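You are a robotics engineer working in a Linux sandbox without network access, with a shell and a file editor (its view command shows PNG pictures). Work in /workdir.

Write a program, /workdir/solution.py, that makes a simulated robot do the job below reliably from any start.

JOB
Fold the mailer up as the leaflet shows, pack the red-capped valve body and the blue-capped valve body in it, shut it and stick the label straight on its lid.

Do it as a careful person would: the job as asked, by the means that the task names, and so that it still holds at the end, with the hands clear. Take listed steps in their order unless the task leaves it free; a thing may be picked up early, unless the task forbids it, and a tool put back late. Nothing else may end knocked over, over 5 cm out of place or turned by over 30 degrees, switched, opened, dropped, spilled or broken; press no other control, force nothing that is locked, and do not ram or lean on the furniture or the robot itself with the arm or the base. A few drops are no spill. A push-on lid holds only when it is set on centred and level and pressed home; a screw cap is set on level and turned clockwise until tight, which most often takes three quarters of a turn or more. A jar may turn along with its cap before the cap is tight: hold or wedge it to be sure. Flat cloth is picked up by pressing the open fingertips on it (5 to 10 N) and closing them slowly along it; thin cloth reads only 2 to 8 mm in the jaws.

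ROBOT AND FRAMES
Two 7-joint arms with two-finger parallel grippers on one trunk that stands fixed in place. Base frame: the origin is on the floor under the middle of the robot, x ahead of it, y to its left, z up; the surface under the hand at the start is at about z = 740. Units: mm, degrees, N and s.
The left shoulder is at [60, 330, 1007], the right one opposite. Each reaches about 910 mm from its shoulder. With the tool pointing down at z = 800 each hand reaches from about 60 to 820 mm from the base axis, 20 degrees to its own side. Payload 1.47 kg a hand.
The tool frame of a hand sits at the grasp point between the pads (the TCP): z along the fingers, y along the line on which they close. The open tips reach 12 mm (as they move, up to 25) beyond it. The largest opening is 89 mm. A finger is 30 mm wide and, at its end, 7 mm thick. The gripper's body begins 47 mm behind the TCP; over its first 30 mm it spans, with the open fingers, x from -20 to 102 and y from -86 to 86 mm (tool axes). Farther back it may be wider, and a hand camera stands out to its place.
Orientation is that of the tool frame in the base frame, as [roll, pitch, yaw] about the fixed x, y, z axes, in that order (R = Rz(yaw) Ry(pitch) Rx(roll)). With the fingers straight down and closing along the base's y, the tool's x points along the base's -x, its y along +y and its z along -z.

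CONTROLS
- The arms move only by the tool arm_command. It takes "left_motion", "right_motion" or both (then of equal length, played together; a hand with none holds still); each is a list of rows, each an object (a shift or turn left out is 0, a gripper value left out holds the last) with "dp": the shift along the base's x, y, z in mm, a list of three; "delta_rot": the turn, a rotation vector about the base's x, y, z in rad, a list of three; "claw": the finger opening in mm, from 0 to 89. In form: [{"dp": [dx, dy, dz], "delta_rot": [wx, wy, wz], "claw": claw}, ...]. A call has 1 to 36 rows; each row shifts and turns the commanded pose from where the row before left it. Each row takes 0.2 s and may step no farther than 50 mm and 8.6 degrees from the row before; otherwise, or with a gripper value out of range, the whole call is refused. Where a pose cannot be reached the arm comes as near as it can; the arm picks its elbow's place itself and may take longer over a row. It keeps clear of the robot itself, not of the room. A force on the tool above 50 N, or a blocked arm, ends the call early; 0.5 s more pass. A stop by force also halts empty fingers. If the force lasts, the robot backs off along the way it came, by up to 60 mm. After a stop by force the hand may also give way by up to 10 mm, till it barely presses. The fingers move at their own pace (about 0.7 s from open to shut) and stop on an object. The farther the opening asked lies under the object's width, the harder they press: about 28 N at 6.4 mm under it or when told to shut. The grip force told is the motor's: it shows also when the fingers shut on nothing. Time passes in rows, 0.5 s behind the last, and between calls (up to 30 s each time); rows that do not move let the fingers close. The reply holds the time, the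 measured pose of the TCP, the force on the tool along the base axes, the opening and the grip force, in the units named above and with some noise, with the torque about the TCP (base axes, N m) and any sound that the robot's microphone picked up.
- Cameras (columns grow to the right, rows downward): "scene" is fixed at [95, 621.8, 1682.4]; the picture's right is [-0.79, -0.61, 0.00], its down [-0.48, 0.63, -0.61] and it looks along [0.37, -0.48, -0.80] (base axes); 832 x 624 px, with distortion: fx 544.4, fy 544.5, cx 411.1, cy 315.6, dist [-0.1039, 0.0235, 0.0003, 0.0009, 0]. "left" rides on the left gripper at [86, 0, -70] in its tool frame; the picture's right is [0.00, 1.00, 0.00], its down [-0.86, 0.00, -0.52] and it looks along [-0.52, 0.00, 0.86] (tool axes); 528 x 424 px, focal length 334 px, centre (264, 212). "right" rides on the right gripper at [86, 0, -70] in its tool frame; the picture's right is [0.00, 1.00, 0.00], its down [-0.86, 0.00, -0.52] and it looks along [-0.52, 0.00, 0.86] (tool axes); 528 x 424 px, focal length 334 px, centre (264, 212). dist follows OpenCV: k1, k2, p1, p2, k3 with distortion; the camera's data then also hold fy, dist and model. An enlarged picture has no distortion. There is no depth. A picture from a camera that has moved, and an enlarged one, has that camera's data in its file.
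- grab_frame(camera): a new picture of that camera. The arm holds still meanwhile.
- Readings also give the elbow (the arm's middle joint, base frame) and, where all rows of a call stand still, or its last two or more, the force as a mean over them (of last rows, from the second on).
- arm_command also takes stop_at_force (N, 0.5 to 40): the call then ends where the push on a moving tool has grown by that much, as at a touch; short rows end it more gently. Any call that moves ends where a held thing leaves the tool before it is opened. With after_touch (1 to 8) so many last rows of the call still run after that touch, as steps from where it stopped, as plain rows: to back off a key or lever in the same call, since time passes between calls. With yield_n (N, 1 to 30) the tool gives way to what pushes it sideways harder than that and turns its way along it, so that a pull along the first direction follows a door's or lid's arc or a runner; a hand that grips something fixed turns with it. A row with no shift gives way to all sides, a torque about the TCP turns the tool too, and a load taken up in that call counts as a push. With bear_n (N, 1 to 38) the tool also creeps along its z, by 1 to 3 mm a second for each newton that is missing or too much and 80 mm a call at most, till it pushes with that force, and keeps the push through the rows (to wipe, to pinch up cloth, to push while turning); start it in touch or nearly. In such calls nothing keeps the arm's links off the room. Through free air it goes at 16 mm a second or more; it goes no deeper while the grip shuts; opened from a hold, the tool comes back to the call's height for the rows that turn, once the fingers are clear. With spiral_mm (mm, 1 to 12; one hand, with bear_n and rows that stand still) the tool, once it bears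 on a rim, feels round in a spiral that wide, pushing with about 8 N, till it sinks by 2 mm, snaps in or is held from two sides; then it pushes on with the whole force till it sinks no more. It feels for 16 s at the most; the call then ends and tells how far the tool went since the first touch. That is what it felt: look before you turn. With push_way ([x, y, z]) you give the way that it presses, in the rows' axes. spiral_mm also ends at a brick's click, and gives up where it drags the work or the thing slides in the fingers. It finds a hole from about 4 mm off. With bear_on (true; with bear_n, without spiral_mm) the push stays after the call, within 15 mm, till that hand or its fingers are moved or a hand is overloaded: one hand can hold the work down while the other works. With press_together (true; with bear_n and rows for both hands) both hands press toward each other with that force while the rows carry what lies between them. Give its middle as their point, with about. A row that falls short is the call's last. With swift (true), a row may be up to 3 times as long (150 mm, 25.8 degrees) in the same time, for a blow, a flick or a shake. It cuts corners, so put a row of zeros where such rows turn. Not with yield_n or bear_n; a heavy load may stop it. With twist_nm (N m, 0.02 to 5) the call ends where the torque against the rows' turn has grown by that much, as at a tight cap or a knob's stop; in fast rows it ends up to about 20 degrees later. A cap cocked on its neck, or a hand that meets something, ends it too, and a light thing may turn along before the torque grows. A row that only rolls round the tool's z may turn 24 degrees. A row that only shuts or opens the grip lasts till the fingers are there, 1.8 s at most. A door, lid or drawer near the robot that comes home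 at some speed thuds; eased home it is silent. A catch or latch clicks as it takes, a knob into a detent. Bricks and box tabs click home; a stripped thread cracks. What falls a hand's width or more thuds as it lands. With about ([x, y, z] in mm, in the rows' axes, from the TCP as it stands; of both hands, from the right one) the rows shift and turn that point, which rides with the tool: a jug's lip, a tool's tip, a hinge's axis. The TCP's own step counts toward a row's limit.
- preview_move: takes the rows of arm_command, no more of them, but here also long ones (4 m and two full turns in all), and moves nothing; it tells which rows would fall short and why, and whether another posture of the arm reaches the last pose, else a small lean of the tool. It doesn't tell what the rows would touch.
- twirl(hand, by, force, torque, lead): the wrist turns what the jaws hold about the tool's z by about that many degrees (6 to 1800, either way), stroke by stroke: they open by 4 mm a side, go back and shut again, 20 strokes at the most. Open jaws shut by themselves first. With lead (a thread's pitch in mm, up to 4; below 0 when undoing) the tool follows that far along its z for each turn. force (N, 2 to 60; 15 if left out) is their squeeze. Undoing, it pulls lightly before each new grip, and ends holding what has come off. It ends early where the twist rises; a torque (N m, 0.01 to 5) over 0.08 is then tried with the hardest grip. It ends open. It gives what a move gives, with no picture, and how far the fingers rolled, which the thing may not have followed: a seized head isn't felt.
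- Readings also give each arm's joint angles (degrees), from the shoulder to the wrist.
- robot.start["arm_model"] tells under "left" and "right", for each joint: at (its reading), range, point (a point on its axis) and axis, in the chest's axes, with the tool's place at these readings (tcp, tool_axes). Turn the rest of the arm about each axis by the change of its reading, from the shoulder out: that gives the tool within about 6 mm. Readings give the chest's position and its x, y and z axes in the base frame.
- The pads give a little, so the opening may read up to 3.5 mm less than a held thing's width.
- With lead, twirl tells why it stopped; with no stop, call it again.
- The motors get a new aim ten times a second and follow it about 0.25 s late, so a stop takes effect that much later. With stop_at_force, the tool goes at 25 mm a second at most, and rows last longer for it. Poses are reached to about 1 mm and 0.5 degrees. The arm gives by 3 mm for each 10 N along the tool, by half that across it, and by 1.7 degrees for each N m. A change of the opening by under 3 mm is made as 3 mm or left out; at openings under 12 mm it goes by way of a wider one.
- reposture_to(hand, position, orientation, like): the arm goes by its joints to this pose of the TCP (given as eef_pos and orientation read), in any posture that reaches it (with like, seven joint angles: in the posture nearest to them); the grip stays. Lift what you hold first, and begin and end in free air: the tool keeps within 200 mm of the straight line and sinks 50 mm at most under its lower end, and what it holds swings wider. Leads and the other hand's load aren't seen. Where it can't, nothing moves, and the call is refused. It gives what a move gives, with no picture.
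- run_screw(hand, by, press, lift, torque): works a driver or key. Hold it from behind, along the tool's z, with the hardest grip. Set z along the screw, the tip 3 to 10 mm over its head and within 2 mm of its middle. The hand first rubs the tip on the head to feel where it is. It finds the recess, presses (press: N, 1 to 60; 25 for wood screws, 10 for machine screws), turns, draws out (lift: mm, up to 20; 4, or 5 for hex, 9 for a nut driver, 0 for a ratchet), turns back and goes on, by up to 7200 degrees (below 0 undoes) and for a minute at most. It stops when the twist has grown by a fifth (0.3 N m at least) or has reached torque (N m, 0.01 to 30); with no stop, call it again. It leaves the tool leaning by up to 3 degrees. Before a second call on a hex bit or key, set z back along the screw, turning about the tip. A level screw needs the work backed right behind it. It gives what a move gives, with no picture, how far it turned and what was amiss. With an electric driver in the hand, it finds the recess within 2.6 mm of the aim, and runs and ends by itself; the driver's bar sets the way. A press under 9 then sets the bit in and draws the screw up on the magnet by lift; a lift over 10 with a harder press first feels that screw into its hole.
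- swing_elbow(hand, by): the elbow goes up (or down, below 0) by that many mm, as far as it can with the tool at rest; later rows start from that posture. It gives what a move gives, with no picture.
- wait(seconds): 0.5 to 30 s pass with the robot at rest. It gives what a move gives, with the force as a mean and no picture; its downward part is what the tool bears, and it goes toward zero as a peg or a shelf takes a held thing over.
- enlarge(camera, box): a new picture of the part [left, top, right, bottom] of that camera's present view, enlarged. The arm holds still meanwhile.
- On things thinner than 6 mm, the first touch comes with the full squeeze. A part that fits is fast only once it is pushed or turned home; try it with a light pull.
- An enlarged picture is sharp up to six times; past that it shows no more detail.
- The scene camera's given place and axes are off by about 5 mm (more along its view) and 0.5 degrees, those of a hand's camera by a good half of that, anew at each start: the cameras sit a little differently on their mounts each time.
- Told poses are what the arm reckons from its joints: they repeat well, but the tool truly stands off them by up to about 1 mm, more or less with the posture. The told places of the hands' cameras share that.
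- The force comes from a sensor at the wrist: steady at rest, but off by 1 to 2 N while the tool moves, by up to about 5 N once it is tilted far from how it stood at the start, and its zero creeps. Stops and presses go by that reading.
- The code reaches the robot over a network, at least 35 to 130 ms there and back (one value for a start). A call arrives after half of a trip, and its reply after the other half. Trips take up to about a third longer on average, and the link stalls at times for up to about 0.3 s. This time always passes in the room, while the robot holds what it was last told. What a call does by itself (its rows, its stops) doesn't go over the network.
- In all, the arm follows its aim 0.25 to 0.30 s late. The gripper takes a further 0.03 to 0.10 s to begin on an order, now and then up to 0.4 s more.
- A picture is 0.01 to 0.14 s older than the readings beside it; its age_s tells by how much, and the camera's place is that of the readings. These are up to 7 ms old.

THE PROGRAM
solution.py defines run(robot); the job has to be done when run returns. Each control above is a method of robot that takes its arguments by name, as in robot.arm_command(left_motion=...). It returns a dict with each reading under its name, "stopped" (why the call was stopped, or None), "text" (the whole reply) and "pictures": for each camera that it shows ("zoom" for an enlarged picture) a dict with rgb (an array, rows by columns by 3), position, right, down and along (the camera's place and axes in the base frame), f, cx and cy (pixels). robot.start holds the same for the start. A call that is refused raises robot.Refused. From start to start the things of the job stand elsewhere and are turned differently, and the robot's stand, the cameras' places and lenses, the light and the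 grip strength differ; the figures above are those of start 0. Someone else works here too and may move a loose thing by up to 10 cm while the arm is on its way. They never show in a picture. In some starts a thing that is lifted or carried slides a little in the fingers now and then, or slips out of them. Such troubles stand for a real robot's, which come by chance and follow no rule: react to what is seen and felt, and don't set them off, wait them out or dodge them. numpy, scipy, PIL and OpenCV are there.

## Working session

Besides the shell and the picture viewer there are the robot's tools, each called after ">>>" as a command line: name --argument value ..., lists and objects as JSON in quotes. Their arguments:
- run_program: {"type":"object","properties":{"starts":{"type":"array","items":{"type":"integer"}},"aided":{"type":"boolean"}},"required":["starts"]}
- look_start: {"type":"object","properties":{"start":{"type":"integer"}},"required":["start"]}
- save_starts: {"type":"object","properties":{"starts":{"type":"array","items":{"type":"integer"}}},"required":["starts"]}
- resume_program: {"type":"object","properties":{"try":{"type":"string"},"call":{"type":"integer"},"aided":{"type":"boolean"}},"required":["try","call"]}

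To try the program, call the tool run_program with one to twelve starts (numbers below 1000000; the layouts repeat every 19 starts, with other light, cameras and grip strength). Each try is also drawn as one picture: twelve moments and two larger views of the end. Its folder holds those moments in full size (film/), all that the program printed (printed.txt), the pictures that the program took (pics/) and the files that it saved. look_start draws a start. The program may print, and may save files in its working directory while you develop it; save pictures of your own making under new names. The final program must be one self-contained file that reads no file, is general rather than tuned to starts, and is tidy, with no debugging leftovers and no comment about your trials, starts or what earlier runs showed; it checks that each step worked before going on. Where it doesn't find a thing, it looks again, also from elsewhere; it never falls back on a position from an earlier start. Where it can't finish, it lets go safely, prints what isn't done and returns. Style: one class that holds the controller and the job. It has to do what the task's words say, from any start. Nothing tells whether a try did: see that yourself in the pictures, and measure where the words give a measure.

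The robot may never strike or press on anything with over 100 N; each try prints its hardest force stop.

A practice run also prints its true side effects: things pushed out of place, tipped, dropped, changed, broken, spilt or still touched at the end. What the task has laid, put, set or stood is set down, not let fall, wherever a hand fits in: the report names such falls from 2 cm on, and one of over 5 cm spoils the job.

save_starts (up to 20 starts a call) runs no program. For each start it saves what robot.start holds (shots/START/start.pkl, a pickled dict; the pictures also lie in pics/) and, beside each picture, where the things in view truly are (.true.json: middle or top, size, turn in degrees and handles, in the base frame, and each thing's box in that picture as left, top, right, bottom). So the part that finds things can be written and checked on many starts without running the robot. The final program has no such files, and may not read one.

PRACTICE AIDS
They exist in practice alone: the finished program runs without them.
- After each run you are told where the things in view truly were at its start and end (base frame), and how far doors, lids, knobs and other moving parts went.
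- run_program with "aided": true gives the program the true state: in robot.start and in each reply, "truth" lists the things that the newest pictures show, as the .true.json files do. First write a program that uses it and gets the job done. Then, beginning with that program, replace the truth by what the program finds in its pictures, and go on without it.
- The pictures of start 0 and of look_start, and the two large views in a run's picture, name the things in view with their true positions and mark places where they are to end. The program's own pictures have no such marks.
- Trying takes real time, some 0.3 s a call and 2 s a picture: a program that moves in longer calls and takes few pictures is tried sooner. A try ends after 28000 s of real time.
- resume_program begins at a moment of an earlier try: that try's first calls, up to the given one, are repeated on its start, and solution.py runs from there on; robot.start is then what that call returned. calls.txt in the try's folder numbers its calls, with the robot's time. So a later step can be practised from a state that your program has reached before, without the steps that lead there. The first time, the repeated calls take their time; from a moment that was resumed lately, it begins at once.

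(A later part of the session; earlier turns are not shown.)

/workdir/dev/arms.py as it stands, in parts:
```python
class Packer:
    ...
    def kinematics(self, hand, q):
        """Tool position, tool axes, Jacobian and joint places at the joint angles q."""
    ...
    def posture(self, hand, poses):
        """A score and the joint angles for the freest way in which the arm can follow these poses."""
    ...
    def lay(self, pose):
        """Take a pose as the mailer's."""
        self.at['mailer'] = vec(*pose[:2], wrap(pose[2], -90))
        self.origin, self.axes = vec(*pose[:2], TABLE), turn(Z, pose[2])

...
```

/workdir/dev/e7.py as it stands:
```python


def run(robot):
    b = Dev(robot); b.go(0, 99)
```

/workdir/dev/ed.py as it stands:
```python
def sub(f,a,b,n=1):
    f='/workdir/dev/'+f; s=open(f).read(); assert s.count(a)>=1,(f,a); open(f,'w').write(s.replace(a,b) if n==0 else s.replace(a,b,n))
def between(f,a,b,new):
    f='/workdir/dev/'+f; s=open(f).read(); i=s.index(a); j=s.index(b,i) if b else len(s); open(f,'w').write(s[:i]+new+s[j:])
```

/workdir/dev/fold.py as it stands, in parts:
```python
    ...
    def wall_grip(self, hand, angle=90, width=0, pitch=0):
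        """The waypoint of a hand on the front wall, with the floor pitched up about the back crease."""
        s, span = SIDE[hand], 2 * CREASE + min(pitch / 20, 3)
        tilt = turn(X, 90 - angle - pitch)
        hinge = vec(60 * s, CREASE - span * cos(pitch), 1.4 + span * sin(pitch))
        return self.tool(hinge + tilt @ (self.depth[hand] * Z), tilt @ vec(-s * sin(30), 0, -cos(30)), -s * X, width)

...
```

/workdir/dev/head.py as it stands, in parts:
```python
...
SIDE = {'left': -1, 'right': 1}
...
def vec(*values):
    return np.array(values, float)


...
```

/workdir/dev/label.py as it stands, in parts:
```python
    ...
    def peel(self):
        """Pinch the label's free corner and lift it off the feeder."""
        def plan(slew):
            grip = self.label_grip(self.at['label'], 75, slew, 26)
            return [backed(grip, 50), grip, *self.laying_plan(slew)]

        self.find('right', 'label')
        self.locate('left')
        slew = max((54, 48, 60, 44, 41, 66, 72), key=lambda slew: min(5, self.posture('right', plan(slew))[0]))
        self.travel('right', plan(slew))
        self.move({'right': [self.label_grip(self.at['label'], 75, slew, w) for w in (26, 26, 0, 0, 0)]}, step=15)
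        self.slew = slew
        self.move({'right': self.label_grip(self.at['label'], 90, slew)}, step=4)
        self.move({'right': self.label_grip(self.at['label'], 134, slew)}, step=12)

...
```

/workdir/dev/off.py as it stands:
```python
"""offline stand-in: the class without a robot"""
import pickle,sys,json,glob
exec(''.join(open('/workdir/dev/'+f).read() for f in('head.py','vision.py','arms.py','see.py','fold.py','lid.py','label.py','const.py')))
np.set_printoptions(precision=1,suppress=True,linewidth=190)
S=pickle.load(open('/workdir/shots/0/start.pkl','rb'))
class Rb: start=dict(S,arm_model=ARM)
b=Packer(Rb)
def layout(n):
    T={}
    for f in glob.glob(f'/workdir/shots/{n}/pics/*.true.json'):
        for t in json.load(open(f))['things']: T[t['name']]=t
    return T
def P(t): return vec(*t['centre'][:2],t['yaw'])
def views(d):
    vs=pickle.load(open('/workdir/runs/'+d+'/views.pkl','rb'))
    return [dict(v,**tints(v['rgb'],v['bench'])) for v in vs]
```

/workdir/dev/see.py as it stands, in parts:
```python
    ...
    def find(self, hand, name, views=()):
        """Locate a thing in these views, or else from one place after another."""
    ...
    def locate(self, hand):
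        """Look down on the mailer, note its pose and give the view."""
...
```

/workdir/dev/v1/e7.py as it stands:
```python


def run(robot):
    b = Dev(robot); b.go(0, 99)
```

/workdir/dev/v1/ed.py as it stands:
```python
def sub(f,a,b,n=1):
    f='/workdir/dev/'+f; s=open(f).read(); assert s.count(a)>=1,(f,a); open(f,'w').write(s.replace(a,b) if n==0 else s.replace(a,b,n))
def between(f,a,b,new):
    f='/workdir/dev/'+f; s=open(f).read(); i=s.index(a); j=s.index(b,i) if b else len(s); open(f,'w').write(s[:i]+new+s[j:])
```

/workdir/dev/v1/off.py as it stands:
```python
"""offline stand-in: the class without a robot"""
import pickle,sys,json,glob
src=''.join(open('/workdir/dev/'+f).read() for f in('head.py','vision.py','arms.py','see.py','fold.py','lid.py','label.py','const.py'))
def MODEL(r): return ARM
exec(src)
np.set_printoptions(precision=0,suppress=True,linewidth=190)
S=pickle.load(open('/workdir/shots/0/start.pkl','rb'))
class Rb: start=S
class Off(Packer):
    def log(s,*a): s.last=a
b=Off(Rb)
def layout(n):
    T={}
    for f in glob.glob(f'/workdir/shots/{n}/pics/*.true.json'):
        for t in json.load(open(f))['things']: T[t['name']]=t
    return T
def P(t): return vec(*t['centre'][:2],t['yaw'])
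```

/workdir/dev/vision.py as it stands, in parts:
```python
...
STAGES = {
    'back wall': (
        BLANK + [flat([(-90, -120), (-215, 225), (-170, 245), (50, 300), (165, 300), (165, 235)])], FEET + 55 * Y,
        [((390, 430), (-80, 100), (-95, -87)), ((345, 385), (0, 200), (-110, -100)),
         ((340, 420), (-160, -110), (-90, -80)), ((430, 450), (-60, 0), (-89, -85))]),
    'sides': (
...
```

```bash
cd /workdir/dev && cat > /tmp/e.py <<'E'
from ed import *
sub('label.py', '''        self.find('right', 'label')
        self.locate('left')
        slew = max((54, 48, 60, 44, 41, 66, 72), key=lambda slew: min(5, self.posture('right', plan(slew))[0]))
''', '''        def freedom(slew):
            score, path = self.posture('right', plan(slew))
            return min(5, score, 168 - path[0][3])  # An elbow bent farther brings the wrist against the shoulder.

        self.find('right', 'label')
        self.locate('left')
        slew = max((54, 48, 60, 44, 41, 66, 72), key=freedom)
''')
E
PYTHONPATH=. python3 /tmp/e.py; cd ..; dev/rs 082 22 13 15; for s in 23 38 39 40 42; do echo $s $(grep -c RETRY runs/082_start$s/log.txt) $(grep -h "fit paper" runs/082_start$s/log.txt | tail -1); done; grep -h '!' runs/082_*/log.txt | cut -d' ' -f3- | sed 's/[0-9.]\+/N/g' | sort | uniq -c | sort -rn | cut -c1-170 | head
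```

```text
resume at call 376
23 0 684 fit paper [455.6 26.5 -89.2] 1.0 true [456. 25. -89.]
38 0 680 fit paper [456.6 26.6 -88.2] 1.0 true [456. 25. -88.]
39 0 700 fit paper [492.2 60.3 -89.9] 1.0 true [493. 58. -89.]
40 0 709 fit paper [460.8 -34.8 -89. ] 1.0 true [461. -36. -89.]
42 0 674 fit paper [458. 26.3 -88.5] 1.0 true [458. 25. -88.]
     16 heard: click
     12 right hand out of reach, approached as far as the arm can: row N (row N: the arm would meet the robot's body; short by N mm and N degrees)
      3 stopped in row N (left hand): the held thing left the tool; the commanded pose is now the measured one
      2 stopped in row N (right hand): the held thing left the tool; the commanded pose is now the measured one
```

```bash
cd /workdir && dev/b e7.py; python3 -m py_compile solution.py
```

```text
(no output)
```

>>> run_program --starts '[41,43,44,45,46,47,48,49]' --aided true

```text
start 41: the program ran to its end; ended at 695 s after 414 calls; force stops 0; side effects: none; picture: runs/083_start41/film.png
truly, at the start (base frame, mm): mailer middle [357.0, 75.0, 741.0], turned -110.0 degrees; red-capped valve body middle [298.0, 304.0, 767.0], turned -41.0 degrees; mailer inside top [361.0, 73.0, 743.0], turned -110.0 degrees; blue-capped valve body middle [402.0, 527.0, 767.0], turned -66.0 degrees; label middle [441.0, -243.0, 815.0], turned -108.0 degrees; leaflet middle [695.0, 448.0, 873.0], turned -94.0 degrees; mailer left inner wall middle [435.0, 288.0, 741.0], turned to 0.0 degrees (shut 90.0, open 0.0); mailer back wall middle [437.0, 46.0, 741.0], turned to -0.0 degrees (shut 90.0, open 0.0); mailer lid middle [514.0, 18.0, 741.0], turned to -0.0 degrees (shut 90.0, open 0.0); mailer left wall top middle [422.0, 250.0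, 741.0], turned to 0.0 degrees (shut 90.0, open 0.0); mailer right back ear middle [392.0, -71.0, 741.0], turned to 0.0 degrees (shut 90.0, open 0.0); mailer right lid wing middle [469.0, -98.0, 741.0], turned to 0.0 degrees (shut 90.0, open 0.0); mailer tuck flap middle [588.0, -10.0, 741.0], turned to -0.0 degrees (shut 90.0, open 0.0); mailer left lid wing middle [555.0, 135.0, 741.0], turned to 0.0 degrees (shut 90.0, open 0.0); mailer left back ear middle [478.0, 164.0, 741.0], turned to 0.0 degrees (shut 90.0, open 0.0); mailer left outer wall middle [408.0, 212.0, 741.0], turned to -0.0 degrees (shut 90.0, open 0.0)
truly, at the end (base frame, mm): mailer middle [460.0, 118.0, 741.0], turned -89.0 degrees; label middle [458.0, 88.0, 816.0], turned -89.0 degrees; mailer left wall top middle [457.0, 223.0, 817.0], turned to 87.5 degrees (shut 90.0, open 0.0); mailer left lid wing middle [461.0, 213.0, 788.0], turned to 93.1 degrees (shut 90.0, open 0.0); mailer left outer wall middle [457.0, 226.0, 779.0], turned to 89.6 degrees (shut 90.0, open 0.0); mailer left inner wall middle [457.0, 219.0, 780.0], turned to 91.9 degrees (shut 90.0, open 0.0); label feeder middle [487.0, -257.0, 777.0], turned -108.0 degrees; mailer lid middle [460.0, 118.0, 815.0], turned to 91.5 degrees (shut 90.0, open 0.0); mailer tuck flap middle [416.0, 117.0, 778.0], turned to 88.2 degrees (shut 90.0, open 0.0); mailer front wall middle [413.0, 117.0, 779.0], turned to 89.3 degrees (shut 90.0, open 0.0); mailer back wall middle [505.0, 119.0, 779.0], turned to 91.0 degrees (shut 90.0, open 0.0); leaflet middle [713.0, 441.0, 873.0], turned -90.0 degrees; mailer right wall top middle [462.0, 13.0, 817.0], turned to 85.1 degrees (shut 90.0, open 0.0); mailer right inner wall middle [462.0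, 16.0, 780.0], turned to 94.4 degrees (shut 90.0, open 0.0); mailer right outer wall middle [462.0, 9.0, 779.0], turned to 89.7 degrees (shut 90.0, open 0.0)
truly, parts that move: mailer left inner wall turns from 90 (shut) to 0 (open) degrees: 0 at the start, 0 to 109.8 on the way, 91.9 at the end; mailer back wall turns from 90 (shut) to 0 (open) degrees: -0 at the start, -0 to 126.7 on the way, 91 at the end; mailer lid turns from 90 (shut) to 0 (open) degrees: -0 at the start, -1 to 91.5 on the way, 91.5 at the end; mailer left wall top turns from 90 (shut) to 0 (open) degrees: 0 at the start, 0 to 99.5 on the way, 87.5 at the end; mailer right back ear turns from 90 (shut) to 0 (open) degrees: 0 at the start, 0 to 134.5 on the way, 89.4 at the end; mailer right lid wing turns from 90 (shut) to 0 (open) degrees: 0 at the start, 0 to 162.7 on the way, 94.2 at the end; mailer tuck flap turns from 90 (shut) to 0 (open) degrees: -0 at the start, -0 to 118.5 on the way, 88.2 at the end; mailer left lid wing turns from 90 (shut) to 0 (open) degrees: 0 at the start, 0 to 161.8 on the way, 93.1 at the end

start 43: the program ran to its end; ended at 711 s after 415 calls; force stops 0; side effects: none; picture: runs/083_start43/film.png
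truly, at the start (base frame, mm): mailer middle [356.0, 68.0, 741.0], turned -89.0 degrees; red-capped valve body middle [571.0, 237.0, 767.0], turned -21.0 degrees; mailer inside top [360.0, 68.0, 743.0], turned -89.0 degrees; blue-capped valve body middle [388.0, 412.0, 767.0], turned 19.0 degrees; label middle [602.0, -322.0, 815.0], turned -58.0 degrees; mailer left inner wall middle [352.0, 295.0, 741.0], turned to 0.0 degrees (shut 90.0, open 0.0); mailer left wall top middle [353.0, 255.0, 741.0], turned to 0.0 degrees (shut 90.0, open 0.0); mailer left back ear middle [436.0, 195.0, 741.0], turned to 0.0 degrees (shut 90.0, open 0.0); mailer left outer wall middle [353.0, 214.0, 741.0], turned to -0.0 degrees (shut 90.0, open 0.0); mailer left lid wing middle [518.0, 195.0, 741.0], turned to 0.0 degrees (shut 90.0, open 0.0); mailer left front ear middle [271.0, 192.0, 741.0], turned to -0.0 degrees (shut 90.0, open 0.0); mailer right outer wall middle [358.0, -78.0, 741.0], turned to -0.0 degrees (shut 90.0, open 0.0); mailer right back ear middle [440.0, -56.0, 741.0], turned to 0.0 degrees (shut 90.0, open 0.0); mailer right wall top middle [359.0, -119.0, 741.0], turned to 0.0 degrees (shut 90.0, open 0.0); mailer right inner wall middle [360.0, -159.0, 741.0], turned to 0.0 degrees (shut 90.0, open 0.0); mailer back wall middle [440.0, 69.0, 741.0], turned to -0.0 degrees (shut 90.0, open 0.0)
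truly, at the end (base frame, mm): mailer middle [459.0, 118.0, 741.0], turned -88.0 degrees; label middle [458.0, 93.0, 816.0], turned -88.0 degrees; mailer left wall top middle [456.0, 223.0, 817.0], turned to 82.9 degrees (shut 90.0, open 0.0); mailer left lid wing middle [459.0, 215.0, 788.0], turned to 90.8 degrees (shut 90.0, open 0.0); mailer left outer wall middle [455.0, 226.0, 779.0], turned to 89.7 degrees (shut 90.0, open 0.0); mailer left inner wall middle [456.0, 219.0, 781.0], turned to 96.5 degrees (shut 90.0, open 0.0); mailer lid middle [459.0, 118.0, 815.0], turned to 91.5 degrees (shut 90.0, open 0.0); mailer tuck flap middle [415.0, 117.0, 778.0], turned to 88.2 degrees (shut 90.0, open 0.0); mailer front wall middle [412.0, 117.0, 779.0], turned to 89.3 degrees (shut 90.0, open 0.0); mailer back wall middle [505.0, 119.0, 779.0], turned to 91.0 degrees (shut 90.0, open 0.0); label feeder middle [643.0, -296.0, 777.0], turned -58.0 degrees; mailer right wall top middle [462.0, 13.0, 817.0], turned to 82.4 degrees (shut 90.0, open 0.0); mailer right lid wing middle [465.0, 22.0, 788.0], turned to 90.9 degrees (shut 90.0, open 0.0); mailer right inner wall middle [462.0, 17.0, 781.0], turned to 97.0 degrees (shut 90.0, open 0.0); leaflet middle [780.0, 311.0, 873.0], turned -96.0 degrees; mailer right outer wall middle [462.0, 10.0, 779.0], turned to 89.7 degrees (shut 90.0, open 0.0)
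truly, parts that move: mailer left inner wall turns from 90 (shut) to 0 (open) degrees: 0 at the start, 0 to 109.4 on the way, 96.5 at the end; mailer left wall top turns from 90 (shut) to 0 (open) degrees: 0 at the start, 0 to 100.7 on the way, 82.9 at the end; mailer left back ear turns from 90 (shut) to 0 (open) degrees: 0 at the start, 0 to 136.2 on the way, 89.4 at the end; mailer left outer wall turns from 90 (shut) to 0 (open) degrees: -0 at the start, -0.1 to 90.3 on the way, 89.7 at the end; mailer left lid wing turns from 90 (shut) to 0 (open) degrees: 0 at the start, 0 to 159.5 on the way, 90.8 at the end; mailer left front ear turns from 90 (shut) to 0 (open) degrees: -0 at the start, -0 to 148 on the way, 89.4 at the end; mailer right outer wall turns from 90 (shut) to 0 (open) degrees: -0 at the start, -0 to 90.3 on the way, 89.7 at the end; mailer right back ear turns from 90 (shut) to 0 (open) degrees: 0 at the start, 0 to 133.4 on the way, 89.4 at the end

start 44: the program ran to its end; ended at 764 s after 441 calls; force stops 0; side effects: none; picture: runs/083_start44/film.png
truly, at the start (base frame, mm): mailer middle [494.0, -72.0, 741.0], turned -98.0 degrees; red-capped valve body middle [647.0, 319.0, 767.0], turned -168.0 degrees; mailer inside top [498.0, -73.0, 743.0], turned -98.0 degrees; blue-capped valve body middle [430.0, 261.0, 767.0], turned -84.0 degrees; label middle [610.0, -397.0, 815.0], turned -52.0 degrees; mailer right front ear middle [396.0, -185.0, 741.0], turned to -0.0 degrees (shut 90.0, open 0.0); mailer right outer wall middle [475.0, -217.0, 741.0], turned to -0.0 degrees (shut 90.0, open 0.0); mailer front wall middle [411.0, -61.0, 741.0], turned to -0.0 degrees (shut 90.0, open 0.0); mailer right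 wall top middle [469.0, -257.0, 741.0], turned to 0.0 degrees (shut 90.0, open 0.0); mailer left inner wall middle [525.0, 152.0, 741.0], turned to 0.0 degrees (shut 90.0, open 0.0); mailer left wall top middle [519.0, 113.0, 741.0], turned to 0.0 degrees (shut 90.0, open 0.0); mailer left front ear middle [429.0, 63.0, 741.0], turned to -0.0 degrees (shut 90.0, open 0.0); mailer right back ear middle [559.0, -208.0, 741.0], turned to 0.0 degrees (shut 90.0, open 0.0); mailer left outer wall middle [514.0, 72.0, 741.0], turned to -0.0 degrees (shut 90.0, open 0.0); mailer right inner wall middle [464.0, -297.0, 741.0], turned to 0.0 degrees (shut 90.0, open 0.0); mailer back wall middle [578.0, -84.0, 741.0], turned to -0.0 degrees (shut 90.0, open 0.0)
truly, at the end (base frame, mm): mailer middle [459.0, 83.0, 741.0], turned -88.0 degrees; red-capped valve body middle [463.0, 41.0, 770.0], turned -88.0 degrees; mailer inside top [463.0, 83.0, 743.0], turned -88.0 degrees; label middle [458.0, 61.0, 816.0], turned -88.0 degrees; mailer left wall top middle [456.0, 188.0, 817.0], turned to 83.0 degrees (shut 90.0, open 0.0); mailer left lid wing middle [459.0, 179.0, 788.0], turned to 91.4 degrees (shut 90.0, open 0.0); mailer left outer wall middle [456.0, 191.0, 779.0], turned to 89.7 degrees (shut 90.0, open 0.0); mailer left inner wall middle [456.0, 184.0, 781.0], turned to 96.4 degrees (shut 90.0, open 0.0); mailer left front ear middle [430.0, 187.0, 778.0], turned to 89.4 degrees (shut 90.0, open 0.0); mailer left back ear middle [481.0, 189.0, 777.0], turned to 89.4 degrees (shut 90.0, open 0.0); mailer lid middle [460.0, 83.0, 815.0], turned to 91.5 degrees (shut 90.0, open 0.0); mailer tuck flap middle [416.0, 81.0, 778.0], turned to 88.2 degrees (shut 90.0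, open 0.0); mailer front wall middle [413.0, 81.0, 779.0], turned to 89.3 degrees (shut 90.0, open 0.0); mailer back wall middle [505.0, 84.0, 779.0], turned to 91.0 degrees (shut 90.0, open 0.0); mailer right wall top middle [463.0, -22.0, 817.0], turned to 82.7 degrees (shut 90.0, open 0.0); label feeder middle [647.0, -367.0, 777.0], turned -52.0 degrees
truly, parts that move: mailer right front ear turns from 90 (shut) to 0 (open) degrees: -0 at the start, -0 to 148.5 on the way, 89.4 at the end; mailer right outer wall turns from 90 (shut) to 0 (open) degrees: -0 at the start, -0 to 90.3 on the way, 89.7 at the end; mailer front wall turns from 90 (shut) to 0 (open) degrees: -0 at the start, -0 to 102.4 on the way, 89.3 at the end; mailer right wall top turns from 90 (shut) to 0 (open) degrees: 0 at the start, 0 to 99.5 on the way, 82.7 at the end; mailer left inner wall turns from 90 (shut) to 0 (open) degrees: 0 at the start, 0 to 109.8 on the way, 96.4 at the end; mailer left wall top turns from 90 (shut) to 0 (open) degrees: 0 at the start, 0 to 100.2 on the way, 83 at the end; mailer left front ear turns from 90 (shut) to 0 (open) degrees: -0 at the start, -0 to 149.8 on the way, 89.4 at the end; mailer right back ear turns from 90 (shut) to 0 (open) degrees: 0 at the start, 0 to 132.7 on the way, 89.4 at the end
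Trouble in carrying the red valve: the grip is lost.
Trouble in packing the red valve: the red valve is not in its place.
Trouble in carrying the blue valve: the grip is lost.
Trouble in packing the blue valve: the blue valve is not in its place.

start 45: the program ran to its end; ended at 725 s after 396 calls; force stops 0; side effects: none; picture: runs/083_start45/film.png
truly, at the start (base frame, mm): mailer middle [497.0, -48.0, 741.0], turned -102.0 degrees; red-capped valve body middle [671.0, 189.0, 767.0], turned 8.0 degrees; mailer inside top [501.0, -48.0, 743.0], turned -102.0 degrees; blue-capped valve body middle [596.0, 313.0, 767.0], turned -9.0 degrees; label middle [658.0, -431.0, 815.0], turned -102.0 degrees; mailer right wall top middle [458.0, -230.0, 741.0], turned to 0.0 degrees (shut 90.0, open 0.0); mailer right outer wall middle [466.0, -190.0, 741.0], turned to -0.0 degrees (shut 90.0, open 0.0); mailer right front ear middle [390.0, -153.0, 741.0], turned to -0.0 degrees (shut 90.0, open 0.0); mailer right inner wall middle [449.0, -269.0, 741.0], turned to 0.0 degrees (shut 90.0, open 0.0); mailer left front ear middle [443.0, 92.0, 741.0], turned to -0.0 degrees (shut 90.0, open 0.0); mailer left inner wall middle [545.0, 174.0, 741.0], turned to 0.0 degrees (shut 90.0, open 0.0); mailer left wall top middle [537.0, 135.0, 741.0], turned to 0.0 degrees (shut 90.0, open 0.0); mailer left outer wall middle [528.0, 95.0, 741.0], turned to -0.0 degrees (shut 90.0, open 0.0); mailer right back ear middle [551.0, -187.0, 741.0], turned to 0.0 degrees (shut 90.0, open 0.0); mailer front wall middle [415.0, -30.0, 741.0], turned to -0.0 degrees (shut 90.0, open 0.0); mailer right lid wing middle [632.0, -204.0, 741.0], turned to 0.0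 degrees (shut 90.0, open 0.0)
truly, at the end (base frame, mm): mailer middle [459.0, -1.0, 741.0], turned -88.0 degrees; label middle [458.0, -24.0, 817.0], turned -89.0 degrees; mailer left wall top middle [456.0, 104.0, 817.0], turned to 82.7 degrees (shut 90.0, open 0.0); mailer right wall top middle [462.0, -106.0, 817.0], turned to 82.0 degrees (shut 90.0, open 0.0); mailer left outer wall middle [456.0, 108.0, 779.0], turned to 89.7 degrees (shut 90.0, open 0.0); mailer left lid wing middle [460.0, 95.0, 788.0], turned to 91.9 degrees (shut 90.0, open 0.0); mailer left inner wall middle [456.0, 101.0, 781.0], turned to 96.7 degrees (shut 90.0, open 0.0); mailer right outer wall middle [462.0, -109.0, 779.0], turned to 89.7 degrees (shut 90.0, open 0.0); mailer right lid wing middle [465.0, -97.0, 788.0], turned to 91.8 degrees (shut 90.0, open 0.0); mailer right inner wall middle [462.0, -102.0, 781.0], turned to 97.4 degrees (shut 90.0, open 0.0); mailer lid middle [459.0, -1.0, 815.0], turned to 91.5 degrees (shut 90.0, open 0.0); mailer front wall middle [412.0, -2.0, 779.0], turned to 89.3 degrees (shut 90.0, open 0.0); mailer tuck flap middle [415.0, -2.0, 778.0], turned to 88.2 degrees (shut 90.0, open 0.0); mailer back wall middle [505.0, 1.0, 779.0], turned to 91.0 degrees (shut 90.0, open 0.0); label feeder middle [705.0, -441.0, 777.0], turned -102.0 degrees
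truly, parts that move: mailer right wall top turns from 90 (shut) to 0 (open) degrees: 0 at the start, 0 to 99.6 on the way, 82 at the end; mailer right outer wall turns from 90 (shut) to 0 (open) degrees: -0 at the start, -1.1 to 90.3 on the way, 89.7 at the end; mailer right front ear turns from 90 (shut) to 0 (open) degrees: -0 at the start, -0 to 149 on the way, 89.4 at the end; mailer right inner wall turns from 90 (shut) to 0 (open) degrees: 0 at the start, 0 to 109.8 on the way, 97.4 at the end; mailer left front ear turns from 90 (shut) to 0 (open) degrees: -0 at the start, -0 to 149.6 on the way, 89.4 at the end; mailer left inner wall turns from 90 (shut) to 0 (open) degrees: 0 at the start, -0.1 to 109.9 on the way, 96.7 at the end; mailer left wall top turns from 90 (shut) to 0 (open) degrees: 0 at the start, -0.1 to 100.5 on the way, 82.7 at the end; mailer left outer wall turns from 90 (shut) to 0 (open) degrees: -0 at the start, -0.1 to 90.3 on the way, 89.7 at the end

start 46: the program ran to its end; ended at 693 s after 395 calls; force stops 0; side effects: none; picture: runs/083_start46/film.png
truly, at the start (base frame, mm): mailer middle [550.0, -41.0, 741.0], turned -106.0 degrees; red-capped valve body middle [695.0, 268.0, 767.0], turned 90.0 degrees; mailer inside top [554.0, -42.0, 743.0], turned -106.0 degrees; blue-capped valve body middle [555.0, 371.0, 767.0], turned -166.0 degrees; label middle [487.0, -457.0, 815.0], turned -119.0 degrees; mailer right front ear middle [437.0, -139.0, 741.0], turned to -0.0 degrees (shut 90.0, open 0.0); mailer right wall top middle [499.0, -221.0, 741.0], turned to 0.0 degrees (shut 90.0, open 0.0); mailer right inner wall middle [489.0, -259.0, 741.0], turned to 0.0 degrees (shut 90.0, open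 0.0); mailer right outer wall middle [510.0, -181.0, 741.0], turned to -0.0 degrees (shut 90.0, open 0.0); mailer right back ear middle [595.0, -184.0, 741.0], turned to 0.0 degrees (shut 90.0, open 0.0); mailer front wall middle [469.0, -18.0, 741.0], turned to -0.0 degrees (shut 90.0, open 0.0); mailer back wall middle [631.0, -63.0, 741.0], turned to -0.0 degrees (shut 90.0, open 0.0); mailer right lid wing middle [675.0, -205.0, 741.0], turned to 0.0 degrees (shut 90.0, open 0.0); label feeder middle [529.0, -480.0, 777.0], turned -119.0 degrees
truly, at the end (base frame, mm): mailer middle [458.0, -26.0, 741.0], turned -88.0 degrees; label middle [460.0, -49.0, 817.0], turned -87.0 degrees; mailer right wall top middle [462.0, -132.0, 817.0], turned to 87.4 degrees (shut 90.0, open 0.0); mailer left wall top middle [455.0, 79.0, 817.0], turned to 82.6 degrees (shut 90.0, open 0.0); mailer right outer wall middle [462.0, -135.0, 779.0], turned to 89.6 degrees (shut 90.0, open 0.0); mailer right lid wing middle [465.0, -122.0, 788.0], turned to 93.6 degrees (shut 90.0, open 0.0); mailer right inner wall middle [462.0, -128.0, 780.0], turned to 92.1 degrees (shut 90.0, open 0.0); mailer left outer wall middle [455.0, 82.0, 779.0], turned to 89.7 degrees (shut 90.0, open 0.0); mailer left lid wing middle [458.0, 69.0, 788.0], turned to 93.4 degrees (shut 90.0, open 0.0); mailer left inner wall middle [455.0, 75.0, 781.0], turned to 96.8 degrees (shut 90.0, open 0.0); label feeder middle [529.0, -480.0, 777.0], turned -119.0 degrees; mailer lid middle [459.0, -26.0, 815.0], turned to 91.5 degrees (shut 90.0, open 0.0); mailer front wall middle [412.0, -28.0, 779.0], turned to 89.3 degrees (shut 90.0, open 0.0); mailer tuck flap middle [415.0, -28.0, 778.0], turned to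 88.2 degrees (shut 90.0, open 0.0); mailer back wall middle [504.0, -25.0, 779.0], turned to 91.0 degrees (shut 90.0, open 0.0)
truly, parts that move: mailer right front ear turns from 90 (shut) to 0 (open) degrees: -0 at the start, -0 to 150.1 on the way, 89.4 at the end; mailer right wall top turns from 90 (shut) to 0 (open) degrees: 0 at the start, 0 to 99.4 on the way, 87.4 at the end; mailer right inner wall turns from 90 (shut) to 0 (open) degrees: 0 at the start, 0 to 110.2 on the way, 92.1 at the end; mailer right outer wall turns from 90 (shut) to 0 (open) degrees: -0 at the start, -0 to 90.3 on the way, 89.6 at the end; mailer right back ear turns from 90 (shut) to 0 (open) degrees: 0 at the start, 0 to 132.6 on the way, 89.4 at the end; mailer front wall turns from 90 (shut) to 0 (open) degrees: -0 at the start, -0 to 104.4 on the way, 89.3 at the end; mailer back wall turns from 90 (shut) to 0 (open) degrees: -0 at the start, -0 to 124.8 on the way, 91 at the end; mailer right lid wing turns from 90 (shut) to 0 (open) degrees: 0 at the start, 0 to 161.3 on the way, 93.6 at the end

start 47: the program ran to its end; ended at 676 s after 396 calls; force stops 0; side effects: none; picture: runs/083_start47/film.png
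truly, at the start (base frame, mm): mailer middle [523.0, -67.0, 741.0], turned -65.0 degrees; red-capped valve body middle [387.0, 430.0, 767.0], turned -37.0 degrees; mailer inside top [527.0, -66.0, 743.0], turned -65.0 degrees; blue-capped valve body middle [427.0, 321.0, 767.0], turned 149.0 degrees; label middle [463.0, -449.0, 815.0], turned -80.0 degrees; mailer left inner wall middle [429.0, 139.0, 741.0], turned to 0.0 degrees (shut 90.0, open 0.0); mailer right front ear middle [500.0, -216.0, 741.0], turned to -0.0 degrees (shut 90.0, open 0.0); mailer front wall middle [447.0, -102.0, 741.0], turned to -0.0 degrees (shut 90.0, open 0.0); mailer left wall top middle [445.0, 103.0, 741.0], turned to 0.0 degrees (shut 90.0, open 0.0); mailer left outer wall middle [462.0, 65.0, 741.0], turned to -0.0 degrees (shut 90.0, open 0.0); mailer right outer wall middle [584.0, -200.0, 741.0], turned to -0.0 degrees (shut 90.0, open 0.0); mailer right wall top middle [601.0, -237.0, 741.0], turned to 0.0 degrees (shut 90.0, open 0.0); mailer left back ear middle [546.0, 81.0, 741.0], turned to 0.0 degrees (shut 90.0, open 0.0); mailer left front ear middle [396.0, 12.0, 741.0], turned to -0.0 degrees (shut 90.0, open 0.0); mailer right inner wall middle [618.0, -273.0, 741.0], turned to 0.0 degrees (shut 90.0, open 0.0); label feeder middle [511.0, -440.0, 777.0], turned -80.0 degrees
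truly, at the end (base frame, mm): mailer middle [458.0, -13.0, 741.0], turned -89.0 degrees; label middle [458.0, -35.0, 816.0], turned -88.0 degrees; mailer right wall top middle [461.0, -119.0, 817.0], turned to 82.6 degrees (shut 90.0, open 0.0); mailer left wall top middle [455.0, 92.0, 817.0], turned to 82.7 degrees (shut 90.0, open 0.0); label feeder middle [511.0, -440.0, 777.0], turned -80.0 degrees; mailer right outer wall middle [461.0, -122.0, 779.0], turned to 89.7 degrees (shut 90.0, open 0.0); mailer right lid wing middle [464.0, -109.0, 788.0], turned to 91.9 degrees (shut 90.0, open 0.0); mailer right inner wall middle [461.0, -115.0, 781.0], turned to 96.8 degrees (shut 90.0, open 0.0); mailer left outer wall middle [455.0, 95.0, 779.0], turned to 89.7 degrees (shut 90.0, open 0.0); mailer left lid wing middle [459.0, 83.0, 788.0], turned to 92.2 degrees (shut 90.0, open 0.0); mailer left inner wall middle [455.0, 88.0, 781.0], turned to 96.7 degrees (shut 90.0, open 0.0); mailer lid middle [458.0, -13.0, 815.0], turned to 91.5 degrees (shut 90.0, open 0.0); mailer front wall middle [411.0, -15.0, 779.0], turned to 89.3 degrees (shut 90.0, open 0.0); mailer tuck flap middle [414.0, -14.0, 778.0], turned to 88.2 degrees (shut 90.0, open 0.0); mailer back wall middle [504.0, -12.0, 779.0], turned to 91.0 degrees (shut 90.0, open 0.0)
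truly, parts that move: mailer left inner wall turns from 90 (shut) to 0 (open) degrees: 0 at the start, 0 to 110.5 on the way, 96.7 at the end; mailer right front ear turns from 90 (shut) to 0 (open) degrees: -0 at the start, -0 to 148 on the way, 89.4 at the end; mailer front wall turns from 90 (shut) to 0 (open) degrees: -0 at the start, -0 to 103.8 on the way, 89.3 at the end; mailer left wall top turns from 90 (shut) to 0 (open) degrees: 0 at the start, 0 to 99.3 on the way, 82.7 at the end; mailer left outer wall turns from 90 (shut) to 0 (open) degrees: -0 at the start, -0.1 to 90.2 on the way, 89.7 at the end; mailer right outer wall turns from 90 (shut) to 0 (open) degrees: -0 at the start, -0 to 90.3 on the way, 89.7 at the end; mailer right wall top turns from 90 (shut) to 0 (open) degrees: 0 at the start, 0 to 99.5 on the way, 82.6 at the end; mailer left back ear turns from 90 (shut) to 0 (open) degrees: 0 at the start, 0 to 135.5 on the way, 89.4 at the end

start 48: the program ran to its end; ended at 747 s after 420 calls; force stops 0; side effects: none; picture: runs/083_start48/film.png
truly, at the start (base frame, mm): mailer middle [394.0, 180.0, 741.0], turned -95.0 degrees; red-capped valve body middle [640.0, 285.0, 767.0], turned -14.0 degrees; mailer inside top [398.0, 179.0, 743.0], turned -95.0 degrees; blue-capped valve body middle [579.0, 443.0, 767.0], turned -89.0 degrees; label middle [641.0, -265.0, 815.0], turned -73.0 degrees; mailer left inner wall middle [415.0, 406.0, 741.0], turned to 0.0 degrees (shut 90.0, open 0.0); mailer left wall top middle [412.0, 366.0, 741.0], turned to 0.0 degrees (shut 90.0, open 0.0); mailer left outer wall middle [408.0, 325.0, 741.0], turned to -0.0 degrees (shut 90.0, open 0.0); mailer left back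 ear middle [488.0, 297.0, 741.0], turned to 0.0 degrees (shut 90.0, open 0.0); mailer left front ear middle [324.0, 312.0, 741.0], turned to -0.0 degrees (shut 90.0, open 0.0); mailer left lid wing middle [570.0, 288.0, 741.0], turned to 0.0 degrees (shut 90.0, open 0.0); mailer right back ear middle [464.0, 47.0, 741.0], turned to 0.0 degrees (shut 90.0, open 0.0); mailer right wall top middle [376.0, -6.0, 741.0], turned to 0.0 degrees (shut 90.0, open 0.0); mailer right outer wall middle [380.0, 34.0, 741.0], turned to -0.0 degrees (shut 90.0, open 0.0); mailer right lid wing middle [546.0, 41.0, 741.0], turned to 0.0 degrees (shut 90.0, open 0.0); mailer right inner wall middle [373.0, -46.0, 741.0], turned to 0.0 degrees (shut 90.0, open 0.0)
truly, at the end (base frame, mm): mailer middle [458.0, 119.0, 741.0], turned -89.0 degrees; label middle [458.0, 95.0, 817.0], turned -89.0 degrees; mailer left wall top middle [456.0, 225.0, 817.0], turned to 82.4 degrees (shut 90.0, open 0.0); mailer left lid wing middle [459.0, 216.0, 788.0], turned to 91.0 degrees (shut 90.0, open 0.0); mailer left outer wall middle [456.0, 228.0, 779.0], turned to 89.7 degrees (shut 90.0, open 0.0); mailer left inner wall middle [456.0, 221.0, 781.0], turned to 97.0 degrees (shut 90.0, open 0.0); mailer lid middle [458.0, 119.0, 815.0], turned to 91.5 degrees (shut 90.0, open 0.0); mailer tuck flap middle [414.0, 118.0, 778.0], turned to 88.2 degrees (shut 90.0, open 0.0); mailer front wall middle [411.0, 118.0, 779.0], turned to 89.3 degrees (shut 90.0, open 0.0); mailer back wall middle [504.0, 120.0, 779.0], turned to 91.0 degrees (shut 90.0, open 0.0); mailer right wall top middle [461.0, 14.0, 817.0], turned to 82.0 degrees (shut 90.0, open 0.0); mailer right lid wing middle [464.0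, 24.0, 788.0], turned to 92.1 degrees (shut 90.0, open 0.0); mailer right inner wall middle [461.0, 18.0, 781.0], turned to 97.4 degrees (shut 90.0, open 0.0); mailer right outer wall middle [461.0, 11.0, 779.0], turned to 89.7 degrees (shut 90.0, open 0.0); label feeder middle [687.0, -251.0, 777.0], turned -73.0 degrees
truly, parts that move: mailer left inner wall turns from 90 (shut) to 0 (open) degrees: 0 at the start, 0 to 109.2 on the way, 97 at the end; mailer left wall top turns from 90 (shut) to 0 (open) degrees: 0 at the start, 0 to 99.6 on the way, 82.4 at the end; mailer left outer wall turns from 90 (shut) to 0 (open) degrees: -0 at the start, -0.1 to 90.3 on the way, 89.7 at the end; mailer left back ear turns from 90 (shut) to 0 (open) degrees: 0 at the start, 0 to 133.8 on the way, 89.4 at the end; mailer left front ear turns from 90 (shut) to 0 (open) degrees: -0 at the start, -0 to 148.5 on the way, 89.4 at the end; mailer left lid wing turns from 90 (shut) to 0 (open) degrees: 0 at the start, 0 to 156.6 on the way, 91 at the end; mailer right back ear turns from 90 (shut) to 0 (open) degrees: 0 at the start, 0 to 132.8 on the way, 89.4 at the end; mailer right wall top turns from 90 (shut) to 0 (open) degrees: 0 at the start, 0 to 99.2 on the way, 82 at the end

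start 49: the program ran to its end; ended at 209 s after 132 calls; force stops 0; side effects: none; picture: runs/083_start49/film.png
truly, at the start (base frame, mm): mailer middle [482.0, -99.0, 741.0], turned -107.0 degrees; red-capped valve body middle [360.0, 103.0, 767.0], turned 153.0 degrees; mailer inside top [486.0, -100.0, 743.0], turned -107.0 degrees; blue-capped valve body middle [550.0, 362.0, 767.0], turned -97.0 degrees; label middle [486.0, -442.0, 815.0], turned -115.0 degrees; mailer right back ear middle [523.0, -243.0, 741.0], turned to 0.0 degrees (shut 90.0, open 0.0); mailer right outer wall middle [438.0, -239.0, 741.0], turned to -0.0 degrees (shut 90.0, open 0.0); mailer right wall top middle [426.0, -278.0, 741.0], turned to 0.0 degrees (shut 90.0, open 0.0); mailer right inner wall middle [414.0, -316.0, 741.0], turned to 0.0 degrees (shut 90.0, open 0.0); mailer right lid wing middle [602.0, -267.0, 741.0], turned to 0.0 degrees (shut 90.0, open 0.0); mailer right front ear middle [366.0, -194.0, 741.0], turned to -0.0 degrees (shut 90.0, open 0.0); mailer back wall middle [562.0, -124.0, 741.0], turned to -0.0 degrees (shut 90.0, open 0.0); label feeder middle [529.0, -462.0, 777.0], turned -115.0 degrees; mailer lid middle [641.0, -149.0, 741.0], turned to -0.0 degrees (shut 90.0, open 0.0); mailer front wall middle [402.0, -74.0, 741.0], turned to -0.0 degrees (shut 90.0, open 0.0); mailer tuck flap middle [716.0, -172.0, 741.0], turned to -0.0 degrees (shut 90.0, open 0.0)
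truly, at the end (base frame, mm): mailer middle [522.0, -54.0, 786.0], turned -117.0 degrees; red-capped valve body middle [402.0, 362.0, 767.0], turned 153.0 degrees; mailer inside top [524.0, -56.0, 782.0], turned -117.0 degrees; blue-capped valve body middle [550.0, 362.0, 767.0], turned -97.0 degrees; label middle [486.0, -442.0, 815.0], turned -115.0 degrees; mailer right front ear middle [458.0, -163.0, 864.0], turned to 0.0 degrees (shut 90.0, open 0.0); mailer right inner wall middle [417.0, -256.0, 786.0], turned to -0.0 degrees (shut 90.0, open 0.0); mailer right wall top middle [436.0, -220.0, 786.0], turned to -0.0 degrees (shut 90.0, open 0.0); mailer right outer wall middle [455.0, -184.0, 786.0], turned to -0.1 degrees (shut 90.0, open 0.0); mailer front wall middle [516.0, -52.0, 865.0], turned to 34.4 degrees (shut 90.0, open 0.0); mailer left front ear middle [574.0, 60.0, 864.0], turned to 0.0 degrees (shut 90.0, open 0.0); label feeder middle [529.0, -462.0, 777.0], turned -115.0 degrees; mailer right back ear middle [510.0, -189.0, 742.0], turned to 0.1 degrees (shut 90.0, open 0.0); mailer right lid wing middle [583.0, -226.0, 742.0], turned to 0.1 degrees (shut 90.0, open 0.0); mailer left inner wall middle [626.0, 147.0, 786.0], turned to -0.0 degrees (shut 90.0, open 0.0); mailer left wall top middle [608.0, 112.0, 786.0], turned to -0.0 degrees (shut 90.0, open 0.0)
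truly, parts that move: mailer right back ear turns from 90 (shut) to 0 (open) degrees: 0 at the start, 0 to 0.1 on the way, 0.1 at the end; mailer right outer wall turns from 90 (shut) to 0 (open) degrees: -0 at the start, -0.2 to 0.1 on the way, -0.1 at the end; mailer right wall top turns from 90 (shut) to 0 (open) degrees: 0 at the start, 0 to 0 on the way, -0 at the end; mailer right inner wall turns from 90 (shut) to 0 (open) degrees: 0 at the start, 0 to 0 on the way, -0 at the end; mailer right lid wing turns from 90 (shut) to 0 (open) degrees: 0 at the start, 0 to 0.1 on the way, 0.1 at the end; mailer right front ear turns from 90 (shut) to 0 (open) degrees: -0 at the start, -0 to -0 on the way, 0 at the end; mailer back wall turns from 90 (shut) to 0 (open) degrees: -0 at the start, -0 to 125.7 on the way, 70.3 at the end; mailer lid turns from 90 (shut) to 0 (open) degrees: -0 at the start, -0 to 0.5 on the way, 0.1 at the end
Trouble in raising the back wall: an arm does not reach.
Trouble in raising the back wall: the front wall is not in the fingers.
Trouble in raising the back wall: the front wall is not in the fingers.
NOT DONE raising the back wall
```

```bash
cd /workdir && W=190 dev/ps 49 2 2 083 | head -24; W=150 dev/ps 41 13 13 083 | head -30;  W=130 dev/ps 44 7 7 083 | sed -n 7,26p
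```

```text
123 #### 2 raising the back wall
127 fit card [476.6 -99.3 -106.5] 0.79 true [476. -99. -107.]
127 route back wall [430. -80. -95.]
135 . take_wall l [-60. -54.5 44.9] F [0 0 0] w 19.6 g 0
136 . take_wall l [-59.8 -50.8 51.1] F [0 0 9] w 3.2 g 25
138 . take_wall l [-59.7 -47.2 52.2] F [0 1 7] w 3.2 g 25
139 . slide l [-55.3 -107.8 52.3] F [0 3 7] w 3.2 g 26
143 fit card [430. -80.8 -95.1] 0.75 true [429. -79. -95.]
143 preview every row is in reach
150 . back_wall l [-61.2 -48.5 52. ] F [0 0 7] w 3.2 g 25 r [54.6 249.6 18.1] F [0 -1 0] w 0.0 g 23
152 . press l [-61.3 -48.5 52.1] F [0 1 6] w 3.2 g 25 r [51.7 244.9 2.6] F [8 -5 27] w 0.0 g 22
152 ! left hand out of reach, approached as far as the arm can: row 27 (row 27: the arm is stretched; short by 4.0 mm and 1.0 degrees)
158 . back_wall l [-62.9 131.5 116.5] F [1 3 9] w 3.2 g 25 r [51.2 245.5 2.6] F [7 -4 30] w 0.0 g 22
158 RETRY an arm does not reach
158 502,-85,780/-95/125 bw=124 fw=6
163 ! left hand out of reach, approached as far as the arm can: row 4 (row 4: the arm is stretched; short by 28.0 mm and 0.0 degrees)
164 ! left hand out of reach, approached as far as the arm can: row 3 (row 3: the arm is stretched; short by 11.0 mm and 0.0 degrees)
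166 ! left hand out of reach, approached as far as the arm can: row 2 (row 2: the arm is stretched; short by 10.0 mm and 0.0 degrees)
167 ! left hand out of reach, approached as far as the arm can: row 1 (row 1: the arm is stretched; short by 20.0 mm and 0.0 degrees)
168 ! left hand out of reach, approached as far as the arm can: row 1 (row 1: the arm is stretched; short by 22.0 mm and 0.0 degrees)
176 fit card [431.2 -82. -93.9] 0.06 true [522. -54. -117.] z 786.0 tilt 70
176 fit card [494.8 -40.5 -117.2] 0.42 true [522. -54. -117.] z 786.0 tilt 70
176 route back wall [430. -44. -95.]
183 . take_wall l [-59.6 -53.7 45. ] F [0 0 0] w 20.4 g 0
626 #### 13 laying the label on
629 fit paper [441.9 -242.1 -107.7] 1.0 true [441. -243. -108.]
635 fit card [458.1 118.4 -89. ] 0.88 true [459. 118. -89.]
642 . peel r [376.3 -58.1 77.8] F [0 -1 8] w 0.5 g 22
644 . peel r [377.7 -58.2 89.8] F [1 0 -1] w 0.5 g 21
645 . peel r [377.2 -58.6 133.5] F [1 0 -1] w 0.5 g 22
645 preview every row is in reach
649 . label r [48.4 -28.5 130.6] F [1 0 0] w 0.5 g 22
649 fit card [458.1 118. -89. ] 0.74 true [459. 118. -89.]
649 fit paper [456.6 97.5 -89.1] 0.87 true [456. 93. -87.] z 853.0 tilt 26
651 . label r [48.2 -28.1 112.3] F [0 0 -1] w 0.5 g 21
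653 . label r [49. -28.3 101.7] F [1 -1 0] w 0.5 g 21
662 . label l [-9.7 6.2 97.9] F [0 0 0] w 0.0 g 18
664 . label l [-8.9 6.8 76.1] F [0 -2 8] w 0.0 g 20
668 . label l [-8.9 6.9 75.9] F [0 -2 8] w 0.0 g 19 r [90.1 -42. 114.4] F [1 0 -1] w 12.0 g 0
670 . label l [-8.9 6.9 75.9] F [0 -2 8] w 0.0 g 18 r [90.4 -42.6 194.2] F [1 0 -1] w 12.0 g 0
672 end 459,118,741/-89/0 bw=91 fw=89 liw=92 llw=93 lwt=88 l=92 riw=94 rwt=85 tf=88 label 458,88,817/-89/3
401 . take_valve l [-382.5 199.3 36.1] F [0 0 0] w 55.7 g 0
403 . take_valve l [-382.7 199.4 33.4] F [0 0 0] w 30.4 g 28
403 ! stopped in row 8 (left hand): the held thing left the tool; the commanded pose is now the measured one
405 . set_down l [-366.5 163.4 125.1] F [0 -1 0] w 0.0 g 22
406 . set_down l [-366.4 162.8 165.8] F [0 0 0] w 44.2 g 0
406 fit red [636.6 227.5 -154.8] 0.84 true [636.9 225.6 -155. ]
406 RETRY the red valve is not in its place
406 435,-69,741/-92/0 lwt=80 riw=99 rwt=80
416 fit card [434.4 -67.8 -92.2] 0.63 true [435. -69. -92.]
423 . take_valve l [-302.8 190.1 173.4] F [0 0 0] w 56.0 g 0
423 fit red [637.2 226.3 -155. ] 0.68 true [636.9 225.6 -155. ]
424 . take_valve l [-301.5 191.9 88.7] F [0 0 1] w 56.0 g 0
424 fit red [636. 225.3 -155.1] 0.57 true [636.9 225.6 -155. ]
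426 . take_valve l [-301.2 190.6 36.3] F [0 0 0] w 56.0 g 0
427 . take_valve l [-301.2 190.4 33.5] F [0 -1 0] w 30.4 g 28
434 . set_down l [42.5 15.2 45.7] F [0 0 -2] w 30.4 g 28
436 . set_down l [42.1 15.2 36.6] F [0 0 -2] w 30.4 g 28
439 . set_down l [41.9 15. 165.7] F [0 0 0] w 43.5 g 0
439 fit red [447.4 -107.6 -91.8] 0.51 true [447.5 -111.4 -92. ]
439 end 435,-69,741/-92/0 bw=62 fw=90 lwt=80 riw=99 rwt=80
```

```bash
cd /workdir && cat > /tmp/a.py <<'E'
from off import *
import itertools
b.depth['left']=53
def wrist(hand,w):
    q=b.posture(hand,[w])[1][0]; j=b.kinematics(hand,q)[3]
    return np.linalg.norm(w[0]-247*w[1][:,2]-vec(60,-330*SIDE[hand],1007)), q[3]
for reg in STAGES['back wall'][2]:
    print(reg)
    out=[]
    for c in itertools.product(*reg):
        b.lay(vec(*c)); out.append('%s %.0f/%.0f'%(c,*wrist('left',b.wall_grip('left',0,0,130))))
    print('  ','; '.join(out))
E
dev/g /tmp/a.py; grep -h "route back wall" runs/07[12]_*/log.txt runs/076_*/log.txt runs/08[23]_*/log.txt | cut -d' ' -f5- | sort -u | tr '\n' ' '
```

```text
((390, 430), (-80, 100), (-95, -87))
   (390, -80, -95) 684/58; (390, -80, -87) 645/76; (390, 100, -95) 643/74; (390, 100, -87) 614/85; (430, -80, -95) 721/23; (430, -80, -87) 683/59; (430, 100, -95) 683/54; (430, 100, -87) 654/70
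((345, 385), (0, 200), (-110, -100))
   (345, 0, -110) 675/59; (345, 0, -100) 637/77; (345, 200, -110) 630/76; (345, 200, -100) 609/85; (385, 0, -110) 712/23; (385, 0, -100) 675/60; (385, 200, -110) 670/58; (385, 200, -100) 649/69
((340, 420), (-160, -110), (-90, -80))
   (340, -160, -90) 645/77; (340, -160, -80) 590/95; (340, -110, -90) 624/84; (340, -110, -80) 571/100; (420, -160, -90) 717/32; (420, -160, -80) 663/70; (420, -110, -90) 698/50; (420, -110, -80) 646/76
((430, 450), (-60, 0), (-89, -85))
   (430, -60, -89) 687/56; (430, -60, -85) 668/67; (430, 0, -89) 673/63; (430, 0, -85) 655/71; (450, -60, -89) 707/42; (450, -60, -85) 687/57; (450, 0, -89) 693/51; (450, 0, -85) 675/62
[340. -120. -90.] [345. 58.8 -100. ] [354.7 74.9 -110.3] [355. 0. -100.] [355. 0. -102.5] [355. 94.1 -110. ] [355.1 75.3 -110.5] [355.9 75.2 -110.7] [357.8 74.6 -109.7] [357.9 74.6 -109.7] [358.6 74.9 -109.8] [358.6 75.1 -109.8] [359.8 76.3 -110.8] [365. 0. -102.5] [382.1 69.8 -110.4] [385. 0. -107.5] [385. 176.5 -100. ] [390. -32. -87.] [390. -32. -89.7] [430. -20. -95.] [430. -44. -95.] [430. -68. -92.3] [430. -80. -95.] [450. -12. -85.] [450. -60. -85.] 
```

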